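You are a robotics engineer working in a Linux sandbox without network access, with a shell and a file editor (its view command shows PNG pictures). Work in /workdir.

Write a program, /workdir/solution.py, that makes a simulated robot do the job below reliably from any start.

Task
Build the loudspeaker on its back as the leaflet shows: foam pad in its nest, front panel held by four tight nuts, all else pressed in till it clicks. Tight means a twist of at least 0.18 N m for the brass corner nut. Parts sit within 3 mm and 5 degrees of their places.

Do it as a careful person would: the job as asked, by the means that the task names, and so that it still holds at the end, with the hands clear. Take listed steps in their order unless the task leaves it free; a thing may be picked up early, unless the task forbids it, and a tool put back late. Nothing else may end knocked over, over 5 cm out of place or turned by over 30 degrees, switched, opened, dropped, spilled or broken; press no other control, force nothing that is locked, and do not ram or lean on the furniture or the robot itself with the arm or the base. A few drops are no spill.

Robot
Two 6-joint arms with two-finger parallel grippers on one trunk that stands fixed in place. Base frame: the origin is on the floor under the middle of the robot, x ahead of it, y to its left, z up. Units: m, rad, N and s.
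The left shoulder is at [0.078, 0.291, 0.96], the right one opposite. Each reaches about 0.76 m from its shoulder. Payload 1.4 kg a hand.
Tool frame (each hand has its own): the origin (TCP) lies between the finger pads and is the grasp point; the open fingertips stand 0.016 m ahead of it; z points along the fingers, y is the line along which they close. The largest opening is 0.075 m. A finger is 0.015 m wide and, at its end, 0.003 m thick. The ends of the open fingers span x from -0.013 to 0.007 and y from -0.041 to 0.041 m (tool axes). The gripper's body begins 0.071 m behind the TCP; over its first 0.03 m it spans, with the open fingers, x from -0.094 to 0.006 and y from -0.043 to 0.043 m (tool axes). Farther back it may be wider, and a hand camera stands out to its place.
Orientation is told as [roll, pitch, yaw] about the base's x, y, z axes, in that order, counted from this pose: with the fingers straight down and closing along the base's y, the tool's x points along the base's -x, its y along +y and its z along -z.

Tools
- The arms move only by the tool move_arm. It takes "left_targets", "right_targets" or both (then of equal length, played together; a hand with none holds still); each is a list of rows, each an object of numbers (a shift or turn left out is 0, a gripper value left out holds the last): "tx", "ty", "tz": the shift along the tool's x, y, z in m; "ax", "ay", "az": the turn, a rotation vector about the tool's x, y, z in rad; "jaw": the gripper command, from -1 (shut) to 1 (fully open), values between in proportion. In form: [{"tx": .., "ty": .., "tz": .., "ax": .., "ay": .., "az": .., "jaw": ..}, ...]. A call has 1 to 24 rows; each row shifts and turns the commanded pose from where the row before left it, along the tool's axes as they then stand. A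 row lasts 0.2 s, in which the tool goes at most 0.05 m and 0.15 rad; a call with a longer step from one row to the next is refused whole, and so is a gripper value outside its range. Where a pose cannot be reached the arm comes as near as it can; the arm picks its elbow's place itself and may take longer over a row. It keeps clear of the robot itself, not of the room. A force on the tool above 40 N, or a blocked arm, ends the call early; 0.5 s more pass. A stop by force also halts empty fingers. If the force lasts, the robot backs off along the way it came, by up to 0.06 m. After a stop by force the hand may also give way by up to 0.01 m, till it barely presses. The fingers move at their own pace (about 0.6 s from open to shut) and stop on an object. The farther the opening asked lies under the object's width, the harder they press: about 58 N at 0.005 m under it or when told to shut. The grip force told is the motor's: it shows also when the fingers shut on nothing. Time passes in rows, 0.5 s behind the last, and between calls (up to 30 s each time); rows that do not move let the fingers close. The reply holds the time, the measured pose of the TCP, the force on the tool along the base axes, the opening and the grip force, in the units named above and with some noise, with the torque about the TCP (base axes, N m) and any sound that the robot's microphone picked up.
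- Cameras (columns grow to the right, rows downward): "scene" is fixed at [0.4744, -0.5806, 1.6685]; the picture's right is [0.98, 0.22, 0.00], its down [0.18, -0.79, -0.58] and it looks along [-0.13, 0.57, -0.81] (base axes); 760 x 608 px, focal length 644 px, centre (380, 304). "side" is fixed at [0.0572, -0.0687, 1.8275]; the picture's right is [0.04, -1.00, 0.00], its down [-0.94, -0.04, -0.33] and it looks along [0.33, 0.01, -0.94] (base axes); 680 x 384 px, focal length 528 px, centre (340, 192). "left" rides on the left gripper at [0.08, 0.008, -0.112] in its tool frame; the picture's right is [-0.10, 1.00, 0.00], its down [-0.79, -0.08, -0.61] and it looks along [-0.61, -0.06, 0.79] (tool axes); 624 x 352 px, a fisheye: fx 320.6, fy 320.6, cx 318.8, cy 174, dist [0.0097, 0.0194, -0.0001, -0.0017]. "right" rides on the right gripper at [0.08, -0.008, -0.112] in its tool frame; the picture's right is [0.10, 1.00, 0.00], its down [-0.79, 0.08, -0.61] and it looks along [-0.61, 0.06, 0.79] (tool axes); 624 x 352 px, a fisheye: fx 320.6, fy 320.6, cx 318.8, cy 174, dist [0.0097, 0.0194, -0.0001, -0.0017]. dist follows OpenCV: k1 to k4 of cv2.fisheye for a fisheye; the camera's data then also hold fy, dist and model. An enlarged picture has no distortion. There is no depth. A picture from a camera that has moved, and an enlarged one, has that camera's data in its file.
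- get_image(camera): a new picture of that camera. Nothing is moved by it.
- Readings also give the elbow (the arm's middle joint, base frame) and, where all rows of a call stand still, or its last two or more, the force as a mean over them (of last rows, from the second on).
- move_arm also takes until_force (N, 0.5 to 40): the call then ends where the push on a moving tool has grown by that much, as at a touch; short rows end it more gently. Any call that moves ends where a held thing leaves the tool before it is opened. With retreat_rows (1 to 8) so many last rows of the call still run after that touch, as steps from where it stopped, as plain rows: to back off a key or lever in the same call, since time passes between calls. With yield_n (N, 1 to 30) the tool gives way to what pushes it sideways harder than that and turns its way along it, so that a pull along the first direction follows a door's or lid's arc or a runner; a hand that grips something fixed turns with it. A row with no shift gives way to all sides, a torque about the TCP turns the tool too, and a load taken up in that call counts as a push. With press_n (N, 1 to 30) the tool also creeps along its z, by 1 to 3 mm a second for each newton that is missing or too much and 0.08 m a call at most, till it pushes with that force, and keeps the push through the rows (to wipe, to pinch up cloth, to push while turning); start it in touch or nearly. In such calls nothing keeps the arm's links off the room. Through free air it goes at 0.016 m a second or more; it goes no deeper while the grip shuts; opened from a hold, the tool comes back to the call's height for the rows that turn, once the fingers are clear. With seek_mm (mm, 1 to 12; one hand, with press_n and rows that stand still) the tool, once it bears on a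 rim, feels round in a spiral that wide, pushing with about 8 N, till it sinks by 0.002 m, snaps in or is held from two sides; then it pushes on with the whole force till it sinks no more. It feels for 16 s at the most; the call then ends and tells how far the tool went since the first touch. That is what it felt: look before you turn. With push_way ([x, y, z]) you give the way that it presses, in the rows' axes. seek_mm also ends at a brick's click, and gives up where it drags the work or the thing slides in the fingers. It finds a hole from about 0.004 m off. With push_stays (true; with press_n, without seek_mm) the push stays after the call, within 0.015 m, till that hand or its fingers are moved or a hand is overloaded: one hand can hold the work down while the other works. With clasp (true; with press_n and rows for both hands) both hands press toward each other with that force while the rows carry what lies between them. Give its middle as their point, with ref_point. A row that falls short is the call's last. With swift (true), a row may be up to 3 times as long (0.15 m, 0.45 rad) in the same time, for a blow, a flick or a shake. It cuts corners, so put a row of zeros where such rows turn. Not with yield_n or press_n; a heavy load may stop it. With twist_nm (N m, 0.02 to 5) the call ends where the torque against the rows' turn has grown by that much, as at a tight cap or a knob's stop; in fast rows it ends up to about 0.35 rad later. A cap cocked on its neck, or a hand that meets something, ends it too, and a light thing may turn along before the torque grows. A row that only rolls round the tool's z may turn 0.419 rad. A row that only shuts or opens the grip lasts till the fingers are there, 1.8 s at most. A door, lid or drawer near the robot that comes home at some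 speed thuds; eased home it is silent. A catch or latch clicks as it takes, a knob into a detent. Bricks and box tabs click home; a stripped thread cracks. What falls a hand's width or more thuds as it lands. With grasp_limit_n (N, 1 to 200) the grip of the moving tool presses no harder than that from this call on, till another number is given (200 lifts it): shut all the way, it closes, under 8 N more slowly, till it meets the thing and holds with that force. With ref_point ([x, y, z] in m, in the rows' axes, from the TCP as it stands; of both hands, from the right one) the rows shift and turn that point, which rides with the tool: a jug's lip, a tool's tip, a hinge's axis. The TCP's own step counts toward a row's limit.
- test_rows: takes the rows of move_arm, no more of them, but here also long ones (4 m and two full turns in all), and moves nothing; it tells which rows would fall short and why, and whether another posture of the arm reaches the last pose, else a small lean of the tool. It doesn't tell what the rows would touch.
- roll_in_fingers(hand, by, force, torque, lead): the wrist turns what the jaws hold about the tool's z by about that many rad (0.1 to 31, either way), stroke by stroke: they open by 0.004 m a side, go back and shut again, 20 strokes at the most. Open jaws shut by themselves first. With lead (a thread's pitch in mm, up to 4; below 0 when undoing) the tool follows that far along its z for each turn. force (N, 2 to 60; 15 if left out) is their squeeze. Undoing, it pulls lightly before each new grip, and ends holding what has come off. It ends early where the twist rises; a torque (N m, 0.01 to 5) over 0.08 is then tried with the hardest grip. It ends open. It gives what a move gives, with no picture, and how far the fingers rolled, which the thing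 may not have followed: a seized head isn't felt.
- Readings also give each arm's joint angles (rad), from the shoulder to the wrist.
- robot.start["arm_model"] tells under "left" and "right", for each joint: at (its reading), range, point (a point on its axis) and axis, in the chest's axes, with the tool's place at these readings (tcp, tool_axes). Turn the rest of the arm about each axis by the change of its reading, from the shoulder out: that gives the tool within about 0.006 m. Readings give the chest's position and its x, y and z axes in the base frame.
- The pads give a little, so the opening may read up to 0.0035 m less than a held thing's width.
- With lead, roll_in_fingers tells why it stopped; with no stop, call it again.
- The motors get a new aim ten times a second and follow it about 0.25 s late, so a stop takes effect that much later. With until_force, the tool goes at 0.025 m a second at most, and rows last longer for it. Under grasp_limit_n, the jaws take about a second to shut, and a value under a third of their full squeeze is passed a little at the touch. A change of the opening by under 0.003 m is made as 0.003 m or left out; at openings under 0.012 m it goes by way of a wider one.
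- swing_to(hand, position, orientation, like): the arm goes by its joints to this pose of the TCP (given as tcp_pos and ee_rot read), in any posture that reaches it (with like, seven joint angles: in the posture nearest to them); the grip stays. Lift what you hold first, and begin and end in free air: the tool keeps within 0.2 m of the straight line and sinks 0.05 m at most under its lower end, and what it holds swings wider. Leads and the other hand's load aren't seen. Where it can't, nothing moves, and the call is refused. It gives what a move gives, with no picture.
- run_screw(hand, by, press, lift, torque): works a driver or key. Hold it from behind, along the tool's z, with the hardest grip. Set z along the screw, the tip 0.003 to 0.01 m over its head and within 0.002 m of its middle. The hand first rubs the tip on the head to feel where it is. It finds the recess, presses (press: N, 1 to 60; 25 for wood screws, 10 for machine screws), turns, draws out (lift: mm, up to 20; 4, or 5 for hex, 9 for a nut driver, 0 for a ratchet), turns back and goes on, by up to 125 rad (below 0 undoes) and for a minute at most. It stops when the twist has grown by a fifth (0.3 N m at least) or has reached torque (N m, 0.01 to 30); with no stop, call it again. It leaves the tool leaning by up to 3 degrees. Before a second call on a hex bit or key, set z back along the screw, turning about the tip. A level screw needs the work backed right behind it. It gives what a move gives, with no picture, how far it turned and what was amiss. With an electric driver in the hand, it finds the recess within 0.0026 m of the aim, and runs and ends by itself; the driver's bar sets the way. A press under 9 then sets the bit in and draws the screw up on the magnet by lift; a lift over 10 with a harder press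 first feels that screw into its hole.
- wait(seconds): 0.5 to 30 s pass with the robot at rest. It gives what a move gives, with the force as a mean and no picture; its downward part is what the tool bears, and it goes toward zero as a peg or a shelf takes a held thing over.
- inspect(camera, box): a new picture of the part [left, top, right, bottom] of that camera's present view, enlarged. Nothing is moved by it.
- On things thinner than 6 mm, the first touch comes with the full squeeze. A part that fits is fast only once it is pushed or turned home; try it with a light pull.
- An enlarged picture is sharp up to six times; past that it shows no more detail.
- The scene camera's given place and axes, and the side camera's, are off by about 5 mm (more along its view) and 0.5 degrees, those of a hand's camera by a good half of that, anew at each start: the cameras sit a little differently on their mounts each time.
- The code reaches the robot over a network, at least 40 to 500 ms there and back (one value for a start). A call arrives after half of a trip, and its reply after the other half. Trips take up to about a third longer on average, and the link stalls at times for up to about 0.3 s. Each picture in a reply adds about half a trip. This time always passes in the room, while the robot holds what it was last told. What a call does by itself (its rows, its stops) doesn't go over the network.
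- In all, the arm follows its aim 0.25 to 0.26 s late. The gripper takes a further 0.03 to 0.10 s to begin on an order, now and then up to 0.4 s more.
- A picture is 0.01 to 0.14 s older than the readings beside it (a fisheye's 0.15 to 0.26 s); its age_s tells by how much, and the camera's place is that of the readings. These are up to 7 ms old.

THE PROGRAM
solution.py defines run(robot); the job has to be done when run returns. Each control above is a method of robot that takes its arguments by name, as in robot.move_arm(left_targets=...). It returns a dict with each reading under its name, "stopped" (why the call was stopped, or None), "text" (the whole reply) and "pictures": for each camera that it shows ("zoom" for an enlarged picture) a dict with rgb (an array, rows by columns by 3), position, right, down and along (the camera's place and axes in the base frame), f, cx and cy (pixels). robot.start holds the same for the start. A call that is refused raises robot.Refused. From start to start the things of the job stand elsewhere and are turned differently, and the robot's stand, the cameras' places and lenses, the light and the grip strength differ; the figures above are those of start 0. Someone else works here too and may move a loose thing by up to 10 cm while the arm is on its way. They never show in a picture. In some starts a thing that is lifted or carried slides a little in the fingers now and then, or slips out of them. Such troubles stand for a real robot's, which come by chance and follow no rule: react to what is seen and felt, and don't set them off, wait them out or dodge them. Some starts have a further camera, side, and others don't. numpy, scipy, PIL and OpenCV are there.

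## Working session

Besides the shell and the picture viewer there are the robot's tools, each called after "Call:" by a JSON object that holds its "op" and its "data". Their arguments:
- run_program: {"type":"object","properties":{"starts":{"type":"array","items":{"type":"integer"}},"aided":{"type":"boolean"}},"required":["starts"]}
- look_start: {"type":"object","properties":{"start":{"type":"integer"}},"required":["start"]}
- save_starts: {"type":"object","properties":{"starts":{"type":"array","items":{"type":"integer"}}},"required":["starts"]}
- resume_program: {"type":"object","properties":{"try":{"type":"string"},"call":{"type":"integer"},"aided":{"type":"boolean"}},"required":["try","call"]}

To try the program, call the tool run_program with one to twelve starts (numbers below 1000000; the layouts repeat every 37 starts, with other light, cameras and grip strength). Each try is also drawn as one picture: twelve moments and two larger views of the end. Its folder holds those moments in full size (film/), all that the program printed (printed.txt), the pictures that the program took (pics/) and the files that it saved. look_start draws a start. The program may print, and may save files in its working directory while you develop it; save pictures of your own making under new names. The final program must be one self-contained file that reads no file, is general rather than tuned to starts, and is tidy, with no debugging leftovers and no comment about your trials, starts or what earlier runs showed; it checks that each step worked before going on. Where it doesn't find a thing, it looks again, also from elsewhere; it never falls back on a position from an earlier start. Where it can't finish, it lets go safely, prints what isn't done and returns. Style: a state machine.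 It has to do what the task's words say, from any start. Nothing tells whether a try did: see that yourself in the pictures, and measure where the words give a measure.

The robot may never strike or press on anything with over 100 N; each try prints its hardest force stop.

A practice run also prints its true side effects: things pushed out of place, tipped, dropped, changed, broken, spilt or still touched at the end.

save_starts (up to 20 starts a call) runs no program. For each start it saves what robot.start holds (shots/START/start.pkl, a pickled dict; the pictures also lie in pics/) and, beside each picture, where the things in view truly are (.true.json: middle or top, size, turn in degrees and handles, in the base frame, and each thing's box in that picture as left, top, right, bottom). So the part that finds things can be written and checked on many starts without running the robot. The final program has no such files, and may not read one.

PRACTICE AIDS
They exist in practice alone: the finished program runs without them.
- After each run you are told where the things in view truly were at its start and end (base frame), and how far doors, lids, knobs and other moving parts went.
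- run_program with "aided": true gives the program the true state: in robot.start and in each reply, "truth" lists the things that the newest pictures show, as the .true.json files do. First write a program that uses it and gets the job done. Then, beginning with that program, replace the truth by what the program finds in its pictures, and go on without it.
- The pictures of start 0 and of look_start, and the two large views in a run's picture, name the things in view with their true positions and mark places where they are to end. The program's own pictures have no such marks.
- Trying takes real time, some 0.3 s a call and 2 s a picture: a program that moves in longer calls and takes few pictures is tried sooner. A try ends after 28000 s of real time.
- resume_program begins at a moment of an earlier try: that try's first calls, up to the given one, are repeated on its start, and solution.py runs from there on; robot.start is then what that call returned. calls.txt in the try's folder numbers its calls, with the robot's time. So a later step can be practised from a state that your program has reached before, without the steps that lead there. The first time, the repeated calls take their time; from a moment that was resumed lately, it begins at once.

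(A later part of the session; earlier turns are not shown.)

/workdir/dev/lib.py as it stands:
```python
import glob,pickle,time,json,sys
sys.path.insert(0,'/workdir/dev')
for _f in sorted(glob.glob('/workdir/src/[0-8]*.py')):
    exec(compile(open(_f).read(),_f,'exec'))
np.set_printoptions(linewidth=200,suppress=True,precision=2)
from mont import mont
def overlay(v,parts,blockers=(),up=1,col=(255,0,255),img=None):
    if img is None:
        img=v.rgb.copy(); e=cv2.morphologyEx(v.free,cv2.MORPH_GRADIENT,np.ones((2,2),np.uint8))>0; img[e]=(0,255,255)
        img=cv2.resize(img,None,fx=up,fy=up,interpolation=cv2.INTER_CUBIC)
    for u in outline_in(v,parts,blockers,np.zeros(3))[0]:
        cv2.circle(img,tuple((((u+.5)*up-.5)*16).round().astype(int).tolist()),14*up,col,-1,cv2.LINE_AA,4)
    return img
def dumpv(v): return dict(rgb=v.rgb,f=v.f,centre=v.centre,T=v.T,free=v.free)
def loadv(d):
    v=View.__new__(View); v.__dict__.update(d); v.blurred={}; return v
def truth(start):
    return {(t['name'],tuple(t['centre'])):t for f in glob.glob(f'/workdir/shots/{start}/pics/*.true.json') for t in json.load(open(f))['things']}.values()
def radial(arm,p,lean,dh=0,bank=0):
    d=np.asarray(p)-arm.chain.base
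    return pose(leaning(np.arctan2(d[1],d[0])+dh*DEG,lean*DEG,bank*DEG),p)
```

```bash
cd /workdir && sed -n 305,385p src/40_arm.py; cat src/30_models.py
```

```text
        """Takes the hand to T on a straight line."""
        far = gap(self.T, T)
        count = int(max(np.linalg.norm(far[:3]) / 0.016, np.linalg.norm(far[3:]) / 0.08)) + 1
        way = np.sign(self.joints(T) - self.q)
        self.follow([self.joints(P, way) for P in blend(self.T, T, np.arange(1, count + 1) / count)], **options)

    def sweep(self, poses, push=0.0):
        """Aims that take the hand briskly through the poses, pushing down with so many newtons."""
        path = np.array([self.joints(T) for T in poses])
        speeds = np.gradient(path, axis=0)
        ways = np.tanh(speeds / np.abs(speeds).max() / 0.015)
        speeds[[0, -1]] *= [[0.5], [0]]
        return [q + self.lead(way) + WRIST_LAG * speed + self.bearing(-Z * push) for q, way, speed in zip(path, ways, speeds)]

    def lifted(self, q, height):
        """The joints with the hand higher: straight up as far as the arm reaches, then by the shoulder alone."""
        T, heights = self.chain.links(q)[0], np.linspace(height, 0, 9)
        straight = heights[np.argmax(np.r_[self.chain.solve(shift(np.outer(heights[:-1], Z)) @ T)[1] > 0.02, True])]
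        q = self.chain.exact(shift(0, 0, straight) @ T) if straight else q.copy()
        q[LIFT] += (height - straight) / self.chain.jacobian(q)[1][2, LIFT]
        return q

    def rise(self, height):
        self.follow([self.lifted(self.q, height * part) for part in (0.25, 0.5, 0.75, 1)], pace=0.5)
        if self.adrift:
            self.anchor()

    def fine_step(self, point, move, angle):
        """The turns of the shoulder's lift and the wrist that shift a point of the hand and turn it about the upright."""
        rates, step = self.rates(point), np.zeros(6)
        if angle is None:
            step[FINE_JOINTS[:3]] = np.linalg.solve(rates[:3, FINE_JOINTS[:3]], move)
        else:
            step[FINE_JOINTS] = np.linalg.solve(rates[[0, 1, 2, 5]][:, FINE_JOINTS], np.r_[move, angle])
        return step, np.abs(step) * (np.linalg.norm(rates[:3], axis=0) + 0.1 * np.abs(rates[5]))

    def trim(self, point, goal, within, R=None, above=(0, 0), tries=6):
        """Brings a point of the hand (tool axes) to the goal and, if R is given, the hand to that heading.

        The point may stay within the heights `above` the goal, on the arc along which the shoulder will lower it.
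        """
        extra, last = STILL, STILL
        for _ in range(tries):
            step, effect = self.fine_step(point, goal - moved(self.T, point), None if R is None else rotvec(R @ self.T[:3, :3].T)[2])
            rate = self.rates(point)[2, LIFT]
            height = -step[LIFT] * rate
            level = above[0] - 2 * within < height < above[1] + 2 * within
            step[LIFT], effect[LIFT] = 0 if level else (np.mean(above) - height) / rate, 0 if level else np.inf
            if np.linalg.norm(effect) < within:
                return
            step *= effect > 0.5 * within
            extra = np.where(step * last > 0, extra + 0.7 * step, 0)
            aim = self.q + step + extra + self.lead(np.sign(step))
            self.play([(aim + self.q + self.lead(np.sign(step) * 0.5)) / 2, aim], rest=2)
            last = step

    def touch_down(self, q, point):
        """Lifts the hand, and lowers it till it bears lightly on what a point of it meets at about the joint angles q.

        The wrist takes a run-up, always from the same side, so that it stops at the same distance from its command.
        """
        lift, wrist = np.eye(6)[LIFT], np.eye(6)[3] + np.eye(6)[4]
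        down = lift / abs(self.rates(point)[2, LIFT])
        high, ready = q - 0.011 * down + self.lead(-lift), q + self.lead(lift + wrist)
        firm = ready + lift * (q + BREAKAWAY - ready)
        self.play([high] * 2 + [high - wrist * (0.025 + self.play_width)] * 2 + [high] + [high + wrist * self.play_width] * 3
                  + [ready - 0.008 * down, ready, firm], rest=2)

    def lower(self, point, depth):
        """Lowers the hand by the shoulder alone, which leaves the wrist at rest."""
        step = np.zeros(6)
        step[LIFT] = -depth / self.rates(point)[2, LIFT]
        self.follow([self.q + step], pace=0.1, free=False)

    def rub(self, point, move, angle, force, drag):
        """Slides a point of the hand sideways against a drag (N), while it bears down with a light force."""
        step = self.fine_step(point, move, angle)[0]
        step[LIFT] = 0
        way = np.sign(step)
        way[LIFT] = -np.sign(self.rates(point)[2, LIFT])
        base, pull = self.q + self.lead(way) + self.bearing(-Z * force, point), self.bearing(drag * unit(move), point)


# ---------------------------------------------------------------- the things of the job (mm)

CORNERS = [(1, 1), (1, -1), (-1, -1), (-1, 1)]
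BOARD_THICKNESS, FLOOR, RIM, FACE, STUD_TOP = 10.5, 10.0, 84.0, 93.0, 104.4
STUDS = [(97 * i, 57 * j) for i, j in CORNERS]
HOLES = [(-36, 0, 43), (70, 0, 16.5), (37, 44, 12.4), (37, -44, 12.4)]
BOARD_HALF, PANEL_REST = (150, 380), (0, 178, 14)


def board_shape():
    """The work board with its pegs and the rails under the panel; the origin is on its top."""
    s = Shape().rect((-146.7, -377), (146.7, 377), 0)
    for y in (-215, -270):
        s.cylinder(-28, y, 7, 0, 16)
    for x, half in ((-82, 62), (16, 62), (102, 32)):
        s.box((x - 5, PANEL_REST[1] - half, 0), (x + 5, PANEL_REST[1] + half, PANEL_REST[2]))
    return s


def leaflet_shape():
    """What the hands keep off behind the board, where the leaflet leans back."""
    s = Shape().box((270, -900, 0), (600, 900, 95))
    for x in range(153, 260, 15):
        s.box((x, -900, 0), (600, 160, np.clip(1.9 * (x - 140), 95, 275)))
    return s.box((270, -900, 0), (600, 160, 275))


def trunk_shape():
    s = Shape().box((-50, -460, 845), (170, 460, 885))
    for y in (-300, 300):
        s.cylinder(60, y, 65, 885, 1050)
    return s


def cabinet_shape():
    s = Shape()
    s.rect((-109.8, -70), (109.8, 70), RIM).rect((-109.8, -70), (109.8, 70), 0).rect((-99.6, -59.6), (99.6, 59.6), RIM)
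    s.box((-110, -70, 0), (110, 70, FLOOR)).circle(52, 16, FLOOR, 14.1).circle(52, -19, FLOOR, 7.6)
    for i in (1, -1):
        s.box((-109.8, 59.6 * i, 0), (109.8, 70 * i, RIM)).box((99.6 * i, -70, 0), (109.8 * i, 70, RIM))
    for i, j in CORNERS:
        s.line((109.8 * i, 70 * j, 0), (109.8 * i, 70 * j, RIM)).box((90 * i, 50 * j, 0), (100 * i, 60 * j, RIM))
        s.cylinder(97 * i, 57 * j, 2.8, RIM, STUD_TOP, "s")
        for grown in (0, 4):
            x, y, z = 52 + (22.8 + grown) * i, (35.7 + grown) * j, FLOOR + 6
            s.line((x, y, z), (x, 24.7 * j, z)).line((x, y, z), (52 + 11.8 * i, y, z))
    return s


def stud_shape():
    """The end of a stud that stands out of the panel."""
    return Shape().cylinder(0, 0, 2.8, 0, STUD_TOP - FACE - 0.9, "s").circle(0, 0, STUD_TOP - FACE, 1.9)


def panel_shape():
    holes = HOLES + [(x, y, 3.5) for x, y in STUDS]
    s = Shape().box((-110, -70, 0), (110, 70, FACE - RIM), "t", holes)
    for x, y, r in holes:
        s.circle(x, y, FACE - RIM, r)
        if r > 10:
            s.circle(x, y, 0, r)
    return s


def crossover_shape():
    s = Shape().box((-22, -35, 0), (22, 35, 3.7), "tsb").box((-20, -31.6, 3.7), (-14.1, -2.1, 8.5), "t")
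    s.cylinder(0, 16, 14.1, 26, 28, "tb").cylinder(0, 16, 13.5, 5.7, 26, "s").cylinder(0, 16, 14.1, 3.7, 5.7)
    return s.cylinder(0, -19, 11, 3.7, 10, "tTs", 8.5)


def capacitor_shape():
    return Shape().cylinder(0, 0, 8, 0.6, 31.4, "s").cylinder(0, 0, 7.3, 0, 32, "tb")


def foam_shape():
    return Shape().box((-40.2, -25, 2), (40.2, 25, 24.2), "tsb").box((-37, -22, 0), (37, 22, 26))


def nut_shape():
    return Shape().cylinder(0, 0, 11.2, 0, 11, "tsbT", 3.3)


def tube_shape():
    s = Shape().cylinder(0, 0, 10.9, 0, 1.5, "bB", 9.4).cylinder(0, 0, 12.05, 1.5, 30, "s", 9.5)
    return s.cylinder(0, 0, 15, 30, 39, "tsbT", 9.5)


def tweeter_shape():
    s = Shape().cylinder(0, 0, 15, 0, 16, "sb").cylinder(0, 0, 22, 16, 24.2, "tsb")
    return s.circle(0, 0, 25.4, 11).cylinder(0, 0, 7, 24.2, 31)


def woofer_shape():
    s = Shape().cylinder(0, 0, 25.7, 0, 14, "sb").cylinder(0, 0, 28, 14, 30).cylinder(0, 0, 40, 34, 41)
    s.cylinder(0, 0, 50, 41.3, 44.3, "tbT", 41).circle(0, 0, 42, 34.4)
    return s.cylinder(0, 0, 11, 41.3, 55, "s").cylinder(0, 0, 7, 55, 64)


def ring_shape():
    return Shape().cylinder(0, 0, 51, 0, 9, "tbTB", 42)


# A finger's cut at several depths: tool z, x of its slanting edge, thickness.
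FINGER = np.array([(16, -7.5, 3), (2, -17, 5), (-11, -28, 7), (-25, -43, 12.5), (-38, -57, 18), (-48, -76, 24),
                   (-55, -97, 28), (-72, -97, 30)])


def finger_shape():
    """The outline of the open fingers as their own camera sees it, in tool axes."""
    outline = np.array([(-39.3, 39.4, -22.3), (-23, 37.8, -7), (-12.8, 37.5, 5.2), (-6.2, 37.5, 13.4), (6.5, 37.5, 16),
                        (6.5, 40.5, 16), (7, 42.6, 2.1), (7.5, 44.5, -11.1), (7.5, 50.2, -25.4), (7.5, 55.9, -38.6)])
    s = Shape()
    for points in (outline, outline * [1, -1, 1]):
            s.line(a, b)
    return s


def hand_hulls(opening, spare):
    """Convex pieces that hold the fingers and the gripper's body, in tool axes, grown by `spare` mm."""
    pieces = [[(x, side * (opening * 500 + y), z + spare * (z > 15)) for z, back, thick in pair
               for x in (back - spare, 7.5 + spare) for y in (-spare, thick + spare)]
              for side in (1, -1) for pair in zip(FINGER, FINGER[1:])]
    pieces.append([(x, y, z) for x in (-97, 10) for y in (-48, 48) for z in (-68 + spare, -100)])
    return [np.array(piece) * MM for piece in pieces]


def hand_points(opening):
    """Points all over the hand and its camera, closest together at the fingertips, in tool axes."""
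    points = []
    for z in (16, 12, 7, 1, -6, -14, -23, -34, -46, -55, -70):
        back, thick = (np.interp(-z, -FINGER[:, 0], FINGER[:, k]) for k in (1, 2))
        xs = np.linspace(back, 7, 3 + int(-back / 20))
        ys = (0, thick) if thick < 12 else (0, thick / 2, thick)
        points += [(x, side * (opening * 500 + y), z) for x in xs for y in ys for side in (1, -1)]
    points += [(x, y, -69) for x in np.linspace(-96, 9, 7) for y in np.linspace(-45, 45, 5)]
    points += [(x, y, z) for x, y in [(-96, -45), (-96, 0), (-96, 45), (10, -45), (10, 0), (10, 45)] for z in (-85, -103)]
    points += [p + (-44, 0, z) for p in 42 * around(8) for z in (-135, -175, -215)]
    points += [(x, y, z) for x, z in ((66, -117), (78, -108), (91, -100), (110, -126), (86, -145)) for y in (-24, 0, 24)]
    points += [(x, y, -118) for x in (15, 38) for y in (-14, 14)]
    return np.array(points) * MM
```

View /workdir/start0/pics/000_scene.png

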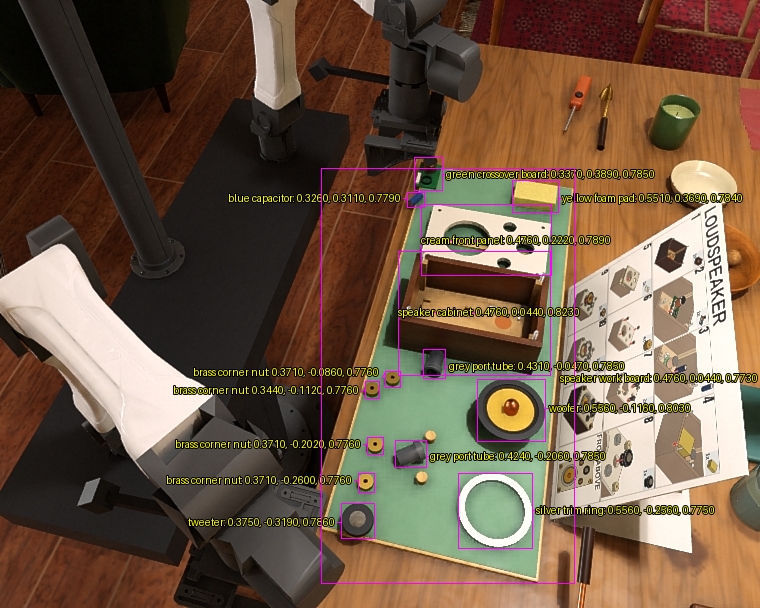

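```bash
cd /workdir && cat src/55_find.py; cat dev/ed.py dev/t4.py; cat dev/sc
```

```text
# ---------------------------------------------------------------- finding things in pictures

BINS, UNSEEN, OUTLINE_ERROR = 8, 0.25, 0.15 * MM
# Colours as log(red / green) and log(blue / green), with their spread.
GREY, BLUE, DARK_GREEN = (0.02, -0.03, 0.11), (-0.4, 0.55, 0.3), (-0.85, -0.6, 0.3)
BRASS, YELLOW, PALE_YELLOW = (0.17, -0.85, 0.28), (0.12, -0.9, 0.17), (0.07, -0.59, 0.12)
GLARE, WOOD, GROUND = (0.02, -0.2, 0.14), (0.25, -0.5, 0.25), [(-0.27, -0.28, 0.12), (0.42, -0.65, 0.2)]
# What a part shows, however it is turned: rings (radius and height in mm) and the colours to be seen there.
LOOKS = {"crossover": [(19, 4, [DARK_GREEN, GREY]), (10, 4, [DARK_GREEN, GREY]), (26, 4, [DARK_GREEN])],
         "capacitor": [(3, 8, [BLUE])], "foam": [(17, 22, [PALE_YELLOW])], "panel": [(60, 23, [GREY])],
         "nut": [(7, 10, [BRASS, PALE_YELLOW, GLARE])], "tube": [(7, 14, [GREY])], "tweeter": [(16, 20, [GREY])],
         "woofer": [(25, 42, [YELLOW]), (45, 44, [GREY])], "ring": [(46.5, 8, [GREY])],
         "cabinet": [(45, 10, [WOOD, GREY])]}


def hue(rgb):
    rgb = rgb.astype(np.float32) + 6
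    return np.log(rgb[..., [0, 2]] / rgb[..., [1]])


def edge_field(view):
    """For each direction and pixel: how plainly an edge with that normal passes within a pixel."""
    image = view.level(1)
    gx, gy = (cv2.Sobel(image, cv2.CV_32F, *order) / 4 for order in ((1, 0), (0, 1)))
    xx, yy, xy = (gx * gx).sum(2), (gy * gy).sum(2), (gx * gy).sum(2)
    contrast = (xx + yy) / (cv2.blur(np.linalg.norm(image, axis=2), (5, 5)) + 60) ** 2
    strength, angle = contrast / (contrast + 0.1 ** 2), np.arctan2(2 * xy, xx - yy) / 2
    field = np.array([strength * np.cos(angle - k * np.pi / BINS) ** 12 for k in range(BINS)], np.float32)
    for layer in field:
        layer[:] = np.maximum(layer - cv2.blur(layer, (9, 9)) / 2, 0)
        layer[:] = cv2.GaussianBlur(cv2.dilate(layer, np.ones((3, 3))), (0, 0), 1)
    field[:, view.free == 0] = field[:, [0, -1]] = field[:, :, [0, -1]] = UNSEEN
    return field


def agreement(view, field, parts, offsets, blockers=(), spacing=5):
    """How well the parts' outlines lie on edges, for each offset of the parts."""
    points, tangents = outlines(view, parts, spacing)
    seen = clear_of(view.eye, points, parts, blockers)
    if seen.sum() < 8:
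        return np.full(len(offsets), UNSEEN)
    points, tangents = points[seen], tangents[seen]
    dx, dy = (view.project(points + 1e-4 * tangents) - view.project(points)).T
    bins = np.round(np.arctan2(dx, -dy) / np.pi * BINS).astype(int) % BINS
    a, b = (((points - view.eye) @ view.T[:3, :3]).T.astype(np.float32), (offsets @ view.T[:3, :3]).T.astype(np.float32))
    scale = np.float32(view.f) / np.maximum(a[2] + b[2][:, None], 0.01)
    u, v = (np.clip((a[k] + b[k][:, None]) * scale + np.float32(view.centre[k] + 0.5), 0, field.shape[2 - k] - 1).astype(int)
            for k in (0, 1))
    return field[bins, v, u].mean(1)


def find_board(views, kinds, tilt):
    """The pose of the board with the cabinet and the panel on it, and how well it fits the best view."""
    def parts(T):
        return [(board_shape(), T), (kinds["cabinet"].shape, T), (kinds["panel"].shape, T @ shift(np.array(PANEL_REST) * MM))]

    middle, best = np.array([0.43, 0, 0.77]), (0.0, None)
    offsets = grid(np.arange(-0.2, 0.2, 0.01), np.arange(-0.22, 0.22, 0.01), (-0.04, -0.02, 0, 0.02, 0.04))
    for view in views:
        small = view.cut(middle, 0.7, 0.005)
        field = edge_field(small)
        turned = [shift(middle) @ spin(yaw * DEG) for yaw in range(-24, 25, 3)]
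        worth = np.array([agreement(small, field, parts(T), offsets, spacing=6) for T in turned])
        for _ in range(3):
            i, j = np.unravel_index(worth.argmax(), worth.shape)
            worth[:, np.linalg.norm(offsets - offsets[j], axis=1) < 0.045] = 0
            T = shift(offsets[j]) @ turned[i]
            found = fit([view], parts(T), T[:3, 3], spreads(np.diag([0.008, 0.008, 0.015]), np.diag([tilt, tilt, 0.03])))
            T = found.move @ T
            if found.count > 100 and found.score > best[0]:
                best = found.score, shift(T[:3, 3]) @ spin(yaw_of(T))
        view.blurred.clear()
    return best


def likeness(views, kind, spots, blockers):
    """For each spot: how plainly the views show the part's colours there, with the board's or the table's round about."""
    total, seen = np.zeros(len(spots)), np.full(len(spots), 0.5)
    rings = LOOKS[kind.name] + [(kind.reach / MM + 16, 0, GROUND)]
    for view in views:
        index = np.flatnonzero(unhidden(view, spots + rings[0][1] * MM * Z, [], blockers))
        colours, worth = hue(cv2.GaussianBlur(view.rgb, (0, 0), 1)), []
        for radius, height, hues in rings:
            like = np.max([np.exp(-0.5 * ((colours - np.float32(h[:2])) ** 2).sum(2) / h[2] ** 2) for h in hues], 0)
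            pixels = view.project(spots[index, None] + (radius * around(8) + height * Z) * MM)
            u, v = np.moveaxis(np.clip(pixels + 0.5, 0, np.array(like.shape[::-1]) - 1).astype(int), -1, 0)
            worth.append(like[v, u].mean(1))
        total[index] += np.prod(worth[:-1], 0) ** (1 / len(worth[:-1])) * np.minimum(worth[-1] / 0.5, 1)
        seen[index] += 1
    return total / seen


def rests(kind, tilted):
    """The ways in which a part may rest, turned about its middle."""
    count = int(2 * np.pi * np.linalg.norm(kind.corners - kind.middle, axis=1).max() / 0.006)
    yaws = spin(np.arange(count) * 2 * np.pi / count)
    standing = yaws[:count // kind.turns + 1] if kind.turns else yaws[:1]
    if tilted:
        tilts = [pose(turn(axis * angle * DEG)) for axis in around(8) for angle in ((18,) if kind.turns else (18, 38))]
        poses = [tilt @ T for tilt in tilts for T in standing]
        lying = (kind.lying - 18 * DEG, kind.lying + 18 * DEG)
    else:
        poses, lying = list(standing) + [pose(turn(X * np.pi))] * (kind.name == "tube"), (kind.lying,)
    if kind.lying:
        poses += [T @ pose(turn(Y * angle)) for T in yaws for angle in lying]
    return [T @ shift(-kind.middle) for T in poses]


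Sighting = namedtuple("Sighting", "T score")


def refine(views, kind, T, blockers, size, lift=0.0007, tilt=0.01):
    """Fits a part near a pose, within about these spreads."""
    middle = moved(T, kind.middle)
    twists = spreads(np.diag([size, size, lift]), np.diag([tilt, tilt, min(size / kind.reach, 0.15)]))
    found = fit([view.cut(middle, kind.size + 4 * size + 0.004) for view in views], [(kind.shape, T)], middle, twists, blockers)
    return Sighting(found.move @ T, found.score if found.count > 20 else 0.0)


def track(view, thing, blockers, pivot, shifts, turns):
    """Fits a part that may have moved by these spreads (one in each row) or, if that fits plainly better, by more."""
    part = view.cut(thing.middle, thing.kind.size + 0.025)
    near, far = (fit([part], [thing.part], pivot, spreads(scale * shifts, scale * turns), blockers) for scale in (1, 4))
    found, scale = (far, 4) if far.score > near.score + 0.05 and far.count > 0.8 * near.count else (near, 1)
    # A part's apparent size tells its distance only roughly, so what was known before counts along the line of sight.
    sight, firmness = thing.middle - view.eye, np.linalg.inv(scale ** 2 * shifts.T @ shifts)
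    step = moved(found.move, pivot) - pivot
    back = sight @ firmness @ step / (sight @ firmness @ sight + (thing.kind.size / OUTLINE_ERROR) ** 2)
    return Sighting(shift(-back * sight) @ found.move @ thing.T, found.score if found.count > 15 else 0.0)


def silver_end(view, capacitor, blockers):
    """Evidence that the capacitor's top end is the silver one (above 0) or the plain blue one (below 0)."""
    evidence = 0.0
    for sign, z in ((1, 32), (-1, 0)):
        points = moved(capacitor.T, (np.vstack([2 * around(4), 4 * around(8)]) + z * Z) * MM)
        facing = sign * capacitor.T[:3, 2] @ unit(view.eye - points.mean(0))
        if facing > 0.5 and unhidden(view, points, [], blockers).mean() > 0.9:
            blue = np.median(hue(sampled(view.level(1), view.project(points)[None]))[..., 1])
            evidence += sign * facing * np.clip((0.18 - blue) / 0.15, -1, 1)
    return evidence


def locate(views, scene, kind, spot, radius, blockers, enough=0.6, tilts=(False, True)):
    """The best pose of a part that rests near a spot, however it is turned."""
    small = [view.cut(spot + 0.015 * Z, kind.size + radius + 0.006, 0.0008) for view in views]
    fields = [edge_field(view) for view in small]
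    steps = np.arange(-radius, radius + 1e-4, 0.002)
    offsets, best = grid(steps, steps), Sighting(None, 0.0)
    for tilted in tilts:
        poses = [scene.dropped(kind, shift(spot) @ T, tilted) for T in rests(kind, tilted)]
        worth = np.array([sum(agreement(view, field, [(kind.shape, T)], offsets, blockers)
                              for view, field in zip(small, fields)) for T in poses])
        for i in np.argsort(-worth.max(1))[:3]:
            T = scene.dropped(kind, shift(offsets[worth[i].argmax()]) @ poses[i], tilted)
            found = [refine(views, kind, T, blockers, 0.002, 0.0007 if True in tilts else 0.0015)]
            if True in tilts:
                loose = refine(views, kind, found[0].T, blockers, 0.002, 0.004, 0.15)
                found.append(loose._replace(score=loose.score - 0.04))
            best = max(best, *found, key=lambda sighting: sighting.score)
        if best.score > enough:
            break
    return best


def best_views(views, spot, blockers, count):
    """The views from different places that show most of the surroundings of a spot, the sharpest first."""
    points, chosen = spot + 0.012 * Z + 0.022 * around(8), []
    worth = [unhidden(view, points, [], blockers).mean() ** 3 * min(view.f / np.linalg.norm(view.eye - spot), 2000)
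             * unit(view.eye - spot)[2] for view in views]
    for i in np.argsort(worth)[::-1]:
        if worth[i] > 100 and all(np.linalg.norm(views[i].eye - other.eye) > 0.03 for other in chosen):
            chosen.append(views[i])
    return chosen[:count]


def search(views, scene, kind, wanted, others):
    """Looks all over the table for so many parts of a kind; the likeliest come first."""
    blockers = [thing.part for thing in others]
    spots = moved(scene.board, grid(np.arange(-0.26, 0.27, 0.005), np.arange(-0.56, 0.56, 0.005)))
    spots[:, 2] = scene.ground(spots, kind)
    spots = spots[Relief(scene.board, blockers + [scene.leaflet]).height(spots, 3) < spots[:, 2] + 0.003]
    colour, found = likeness(views, kind, spots, blockers), []
    unsearched = colour.copy()
    for _ in range(3 * wanted + 3):
        spot = spots[unsearched.argmax()]
        chosen = best_views(views, spot, blockers, 3)
        if unsearched.max() < max(0.08, 0.3 * colour.max()):
            break
        unsearched[np.linalg.norm(spots - spot, axis=1) < max(0.02, kind.reach / 2)] = 0
        T, score = locate(chosen, scene, kind, spot, 0.012, blockers, 0.35) if chosen else (None, 0)
        if score > 0.25:
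            under = np.linalg.norm((spots - moved(T, kind.middle))[:, :2], axis=1) < 0.007
            found.append(Sighting(T, (score + colour[under].max(initial=0)) / 2))
    kept = []
    for sighting in sorted(found, key=lambda s: -s.score):
        if all(np.linalg.norm(moved(sighting.T, kind.middle) - moved(other.T, kind.middle)) > 0.018 for other in kept):
            kept.append(sighting)
    return kept
import glob
def sub(prefix,old,new):
    f=glob.glob('/workdir/src/%s*.py'%prefix)[0] if prefix[0].isdigit() else prefix; s=open(f).read()
    assert s.count(old)==1,(f,s.count(old),old[:60]); open(f,'w').write(s.replace(old,new))
def between(prefix,a,b,new):
    f=glob.glob('/workdir/src/%s*.py'%prefix)[0] if prefix[0].isdigit() else prefix; s=open(f).read()
    assert s.count(a)==1,(f,s.count(a),a); i=s.index(a); j=s.index(b,i+1) if b else len(s); open(f,'w').write(s[:i]+new+s[j:])
from lib import *
NAMES={'pad':'foam','board':'crossover'}
def hl(T):
    h=np.degrees(np.arctan2(-T[0,1],T[1,1])); f=spin(-h*DEG)[:3,:3]@T[:3,2]; return '%.0f/%.0f/%.0f'%(h,np.degrees(np.arctan2(f[0],-f[2])),np.degrees(np.arcsin(T[2,1])))
K=make_kinds()
class Fake:
    def __init__(s,st): s.start=st
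def setup(s):
    st=pickle.load(open(f'/workdir/shots/{s}/start.pkl','rb')); arms=[Arm(Fake(st),x) for x in('left','right')]; tr=list(truth(s))
    c=[t for t in tr if 'cabinet' in t['name']][0]['centre']; W=shift(c[0],c[1],.7705); S=Scene(K,W)
    for t in tr:
        n=t['name'].split()[-1]; n=NAMES.get(n,n)
        if n in K and n not in('cabinet','panel') and 'work' not in t['name']:
            k=K[n]; T=shift(t['centre'])@spin((t['yaw']+90)*DEG)@pose(turn(Y*t['tilt']*DEG))@shift(-k.middle)
            if t['tilt']>45: T=shift(t['centre'])@spin((t['yaw'])*DEG)@pose(turn(Y*t['tilt']*DEG))@shift(-k.middle)
            S.things.append(Thing(k,T))
    return arms,S,W
if __name__=='__main__':
  for s in map(int,sys.argv[1:]):
    arms,S,W=setup(s)
    out=[]; t0=time.time()
    for n,seat in LEAFLET:
        seat=W@shift(np.array(seat)*MM); L=S.loose(n)
        if not L: out.append(n[:3]+' none'); continue
        t=L[0]; txt=''
        try:
            viewpoint(S,arms,t.middle)
            for i in range(5):
                m,fin=plan_move(S,arms,t,seat); txt+=m.arm.side[0]+'%.0f'%m.cost; t.T=m.place.T@inv(m.G)
                if fin: break
        except Trouble as e: txt+='!!'+str(e)[:8]
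        t.T=seat; t.seated=True
        try:
            if n=='nut': k=plan_stroke(S,arms,t,seat); txt+='[%s %.0f/%.0f %.0f]'%(k.arm.side[0],k.lean/DEG,k.bank/DEG,(k.first-k.last)/DEG)
            else: plan_press(S,arms,t)
        except Trouble as e: txt+='!P'
        out.append(n[:2]+' '+txt)
    print(s,np.round(W[:2,3],2),*out,'%.0fs'%(time.time()-t0),flush=True)
#!/usr/bin/env python3
"""compact nut log: sc RUN_START [from call] [to call]"""
import sys,re
lo=int(sys.argv[2]) if len(sys.argv)>2 else 0; hi=int(sys.argv[3]) if len(sys.argv)>3 else 10**9
on=False; out=''
for l in open('/workdir/runs/%s/log.txt'%sys.argv[1]):
    l=l.strip(); w=l.split()
    m=re.match(r'^([A-Z_]+) (\w*) ?c(\d+) t(\d+)',l)
    if m:
        on=lo<=int(m[3])<=hi
        if on: out+='\n'+'%s c%s '%(m[1],m[3])
        continue
    if not on or not w: continue
    f=lambda s:'('+','.join('%.0f'%float(x) for x in s.split()).replace('-0','0')+')'
    b=re.findall(r'\[([^\]]*)\]',l)
    if w[0]=='cabinet' and b: out+='cab%s%s '%(w[1][1:4],f(b[0]+' '+b[1].split()[2]))
    elif w[0]=='stroke': out+='%s%s '%(w[1][0],f(b[0]))
    elif w[0]=='nut' and 'height' in l: out+='h%s '%w[3]
    elif w[0]=='back': out+='b%sw%.0f '%(f(b[0]),float(w[w.index('w')+1]))
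    elif w[0]=='turn': out+='t%s%s '%(f(b[0]),w[w.index('Mz')+1][:5].replace('0.','.'))
    elif w[0]=='tighten': out+='T%s '%w[w.index('Mz')+1][:5]
    elif w[0]=='landed': out+='L%s(%s) '%(w[1][1:],b[0])
    elif w[0]=='peck': out+='p%s(%s) '%(w[1],b[0]) if 'L' not in out.split('\n')[-1] else ''
    elif w[0]=='TROUBLE': out+='!!'+l[8:70]+' '
    elif w[0]=='plan': out+=' '.join(w[1:8])+' '
    elif w[0]=='!' and 'torque grew' in l: out+='TQ '
    elif w[0] in('held','stud','see'): out+='%s%s '%(w[0],[x for x in w if re.match(r'^[01]\.\d\d',x)][0][1:4])
    elif w[0]=='search': out+=l[:110]+' '
print(out)
```

```bash
cd /workdir && ls runs | tail -15 | tr '\n' ' '; for s in $(ls -d runs/037_*); do grep -h 'landed' $s/log.txt | awk '{printf "%s ", $2}' | cut -c1-260; echo; done; dev/sc 037_start0 | sed -n '5,16p' | cut -c1-420
```

```text
032_start3 032_start5 033_start5 034_start5 035_start5 036_start5 037_start0 037_start10 037_start11 037_start13 037_start14 037_start2 038_start0 038_start13 038_start7 0.58 0.27 0.51 0.47 

0.47 0.28 0.45 

0.38 0.35 0.69 0.67 0.48 0.71 0.65 0.63 0.49 0.44 0.21 0.15 0.14 0.11 0.09 0.10 0.11 0.13 0.11 0.10 0.11 0.08 0.14 0.14 0.12 

0.45 0.26 

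0.43 0.74 0.79 0.42 0.64 0.33 0.40 

0.48 0.66 0.69 0.68 0.37 0.45 

PICK c54 see.90 see.90 
INSERT c64 held.83 cab.76(0,1,-1,-4) held.82 cab.77(0,0,-1,1) 
CHECK c89 see.83 
LOOK c92 see.67 
PLAN c97 nut right 1.5 final 0/0/0 149/0/0 G 
PICK c97 see.47 see.48 
INSERT c106 held.45 cab.70(2,2,1,1) cab.70(0,0,1,-1) stud.45 held.39 cab.66(-1,0,0,0) p149/1/1(1.7 -1.3 7.5) cab.65(1,0,0,-3) L.58(3.10 -2.22 -4.7) 
SCREW c119 cab.72(-1,0,-1,5) l(0,0,62,-43,-148) h6.7 b(1,2,9)w22 t(1,0,8)+.07 b(-1,-1,9)w22 t(2,1,8)+.05 b(-1,-1,9)w22 t(2,1,8)+.06 b(0,0,10)w22 t(0,0,8)+.03 
SCREW c134 cab.78(1,2,-1,2) h4.1 b(0,0,7)w22 t(-2,-2,6)+.04 b(-1,-1,7)w22 t(-4,0,6)+.03 b(-3,2,7)w22 t(-2,3,6)+.02 b(-4,1,7)w22 t(0,4,7)+.06 
SCREW c145 cab.73(-1,3,0,-13) h2.0 b(-2,0,5)w22 t(-3,4,5)+.02 b(-4,2,6)w22 t(-2,4,5)+.06 b(-4,1,6)w22 t(-3,2,6)+.17 b(-3,2,5)w22 t(4,-11,6)-.04 
TIGHTEN c159 cab.71(-4,4,-1,-30) h1.1 T+0.07 T+0.15 T+0.47 
LOOK c177 see.59 
```

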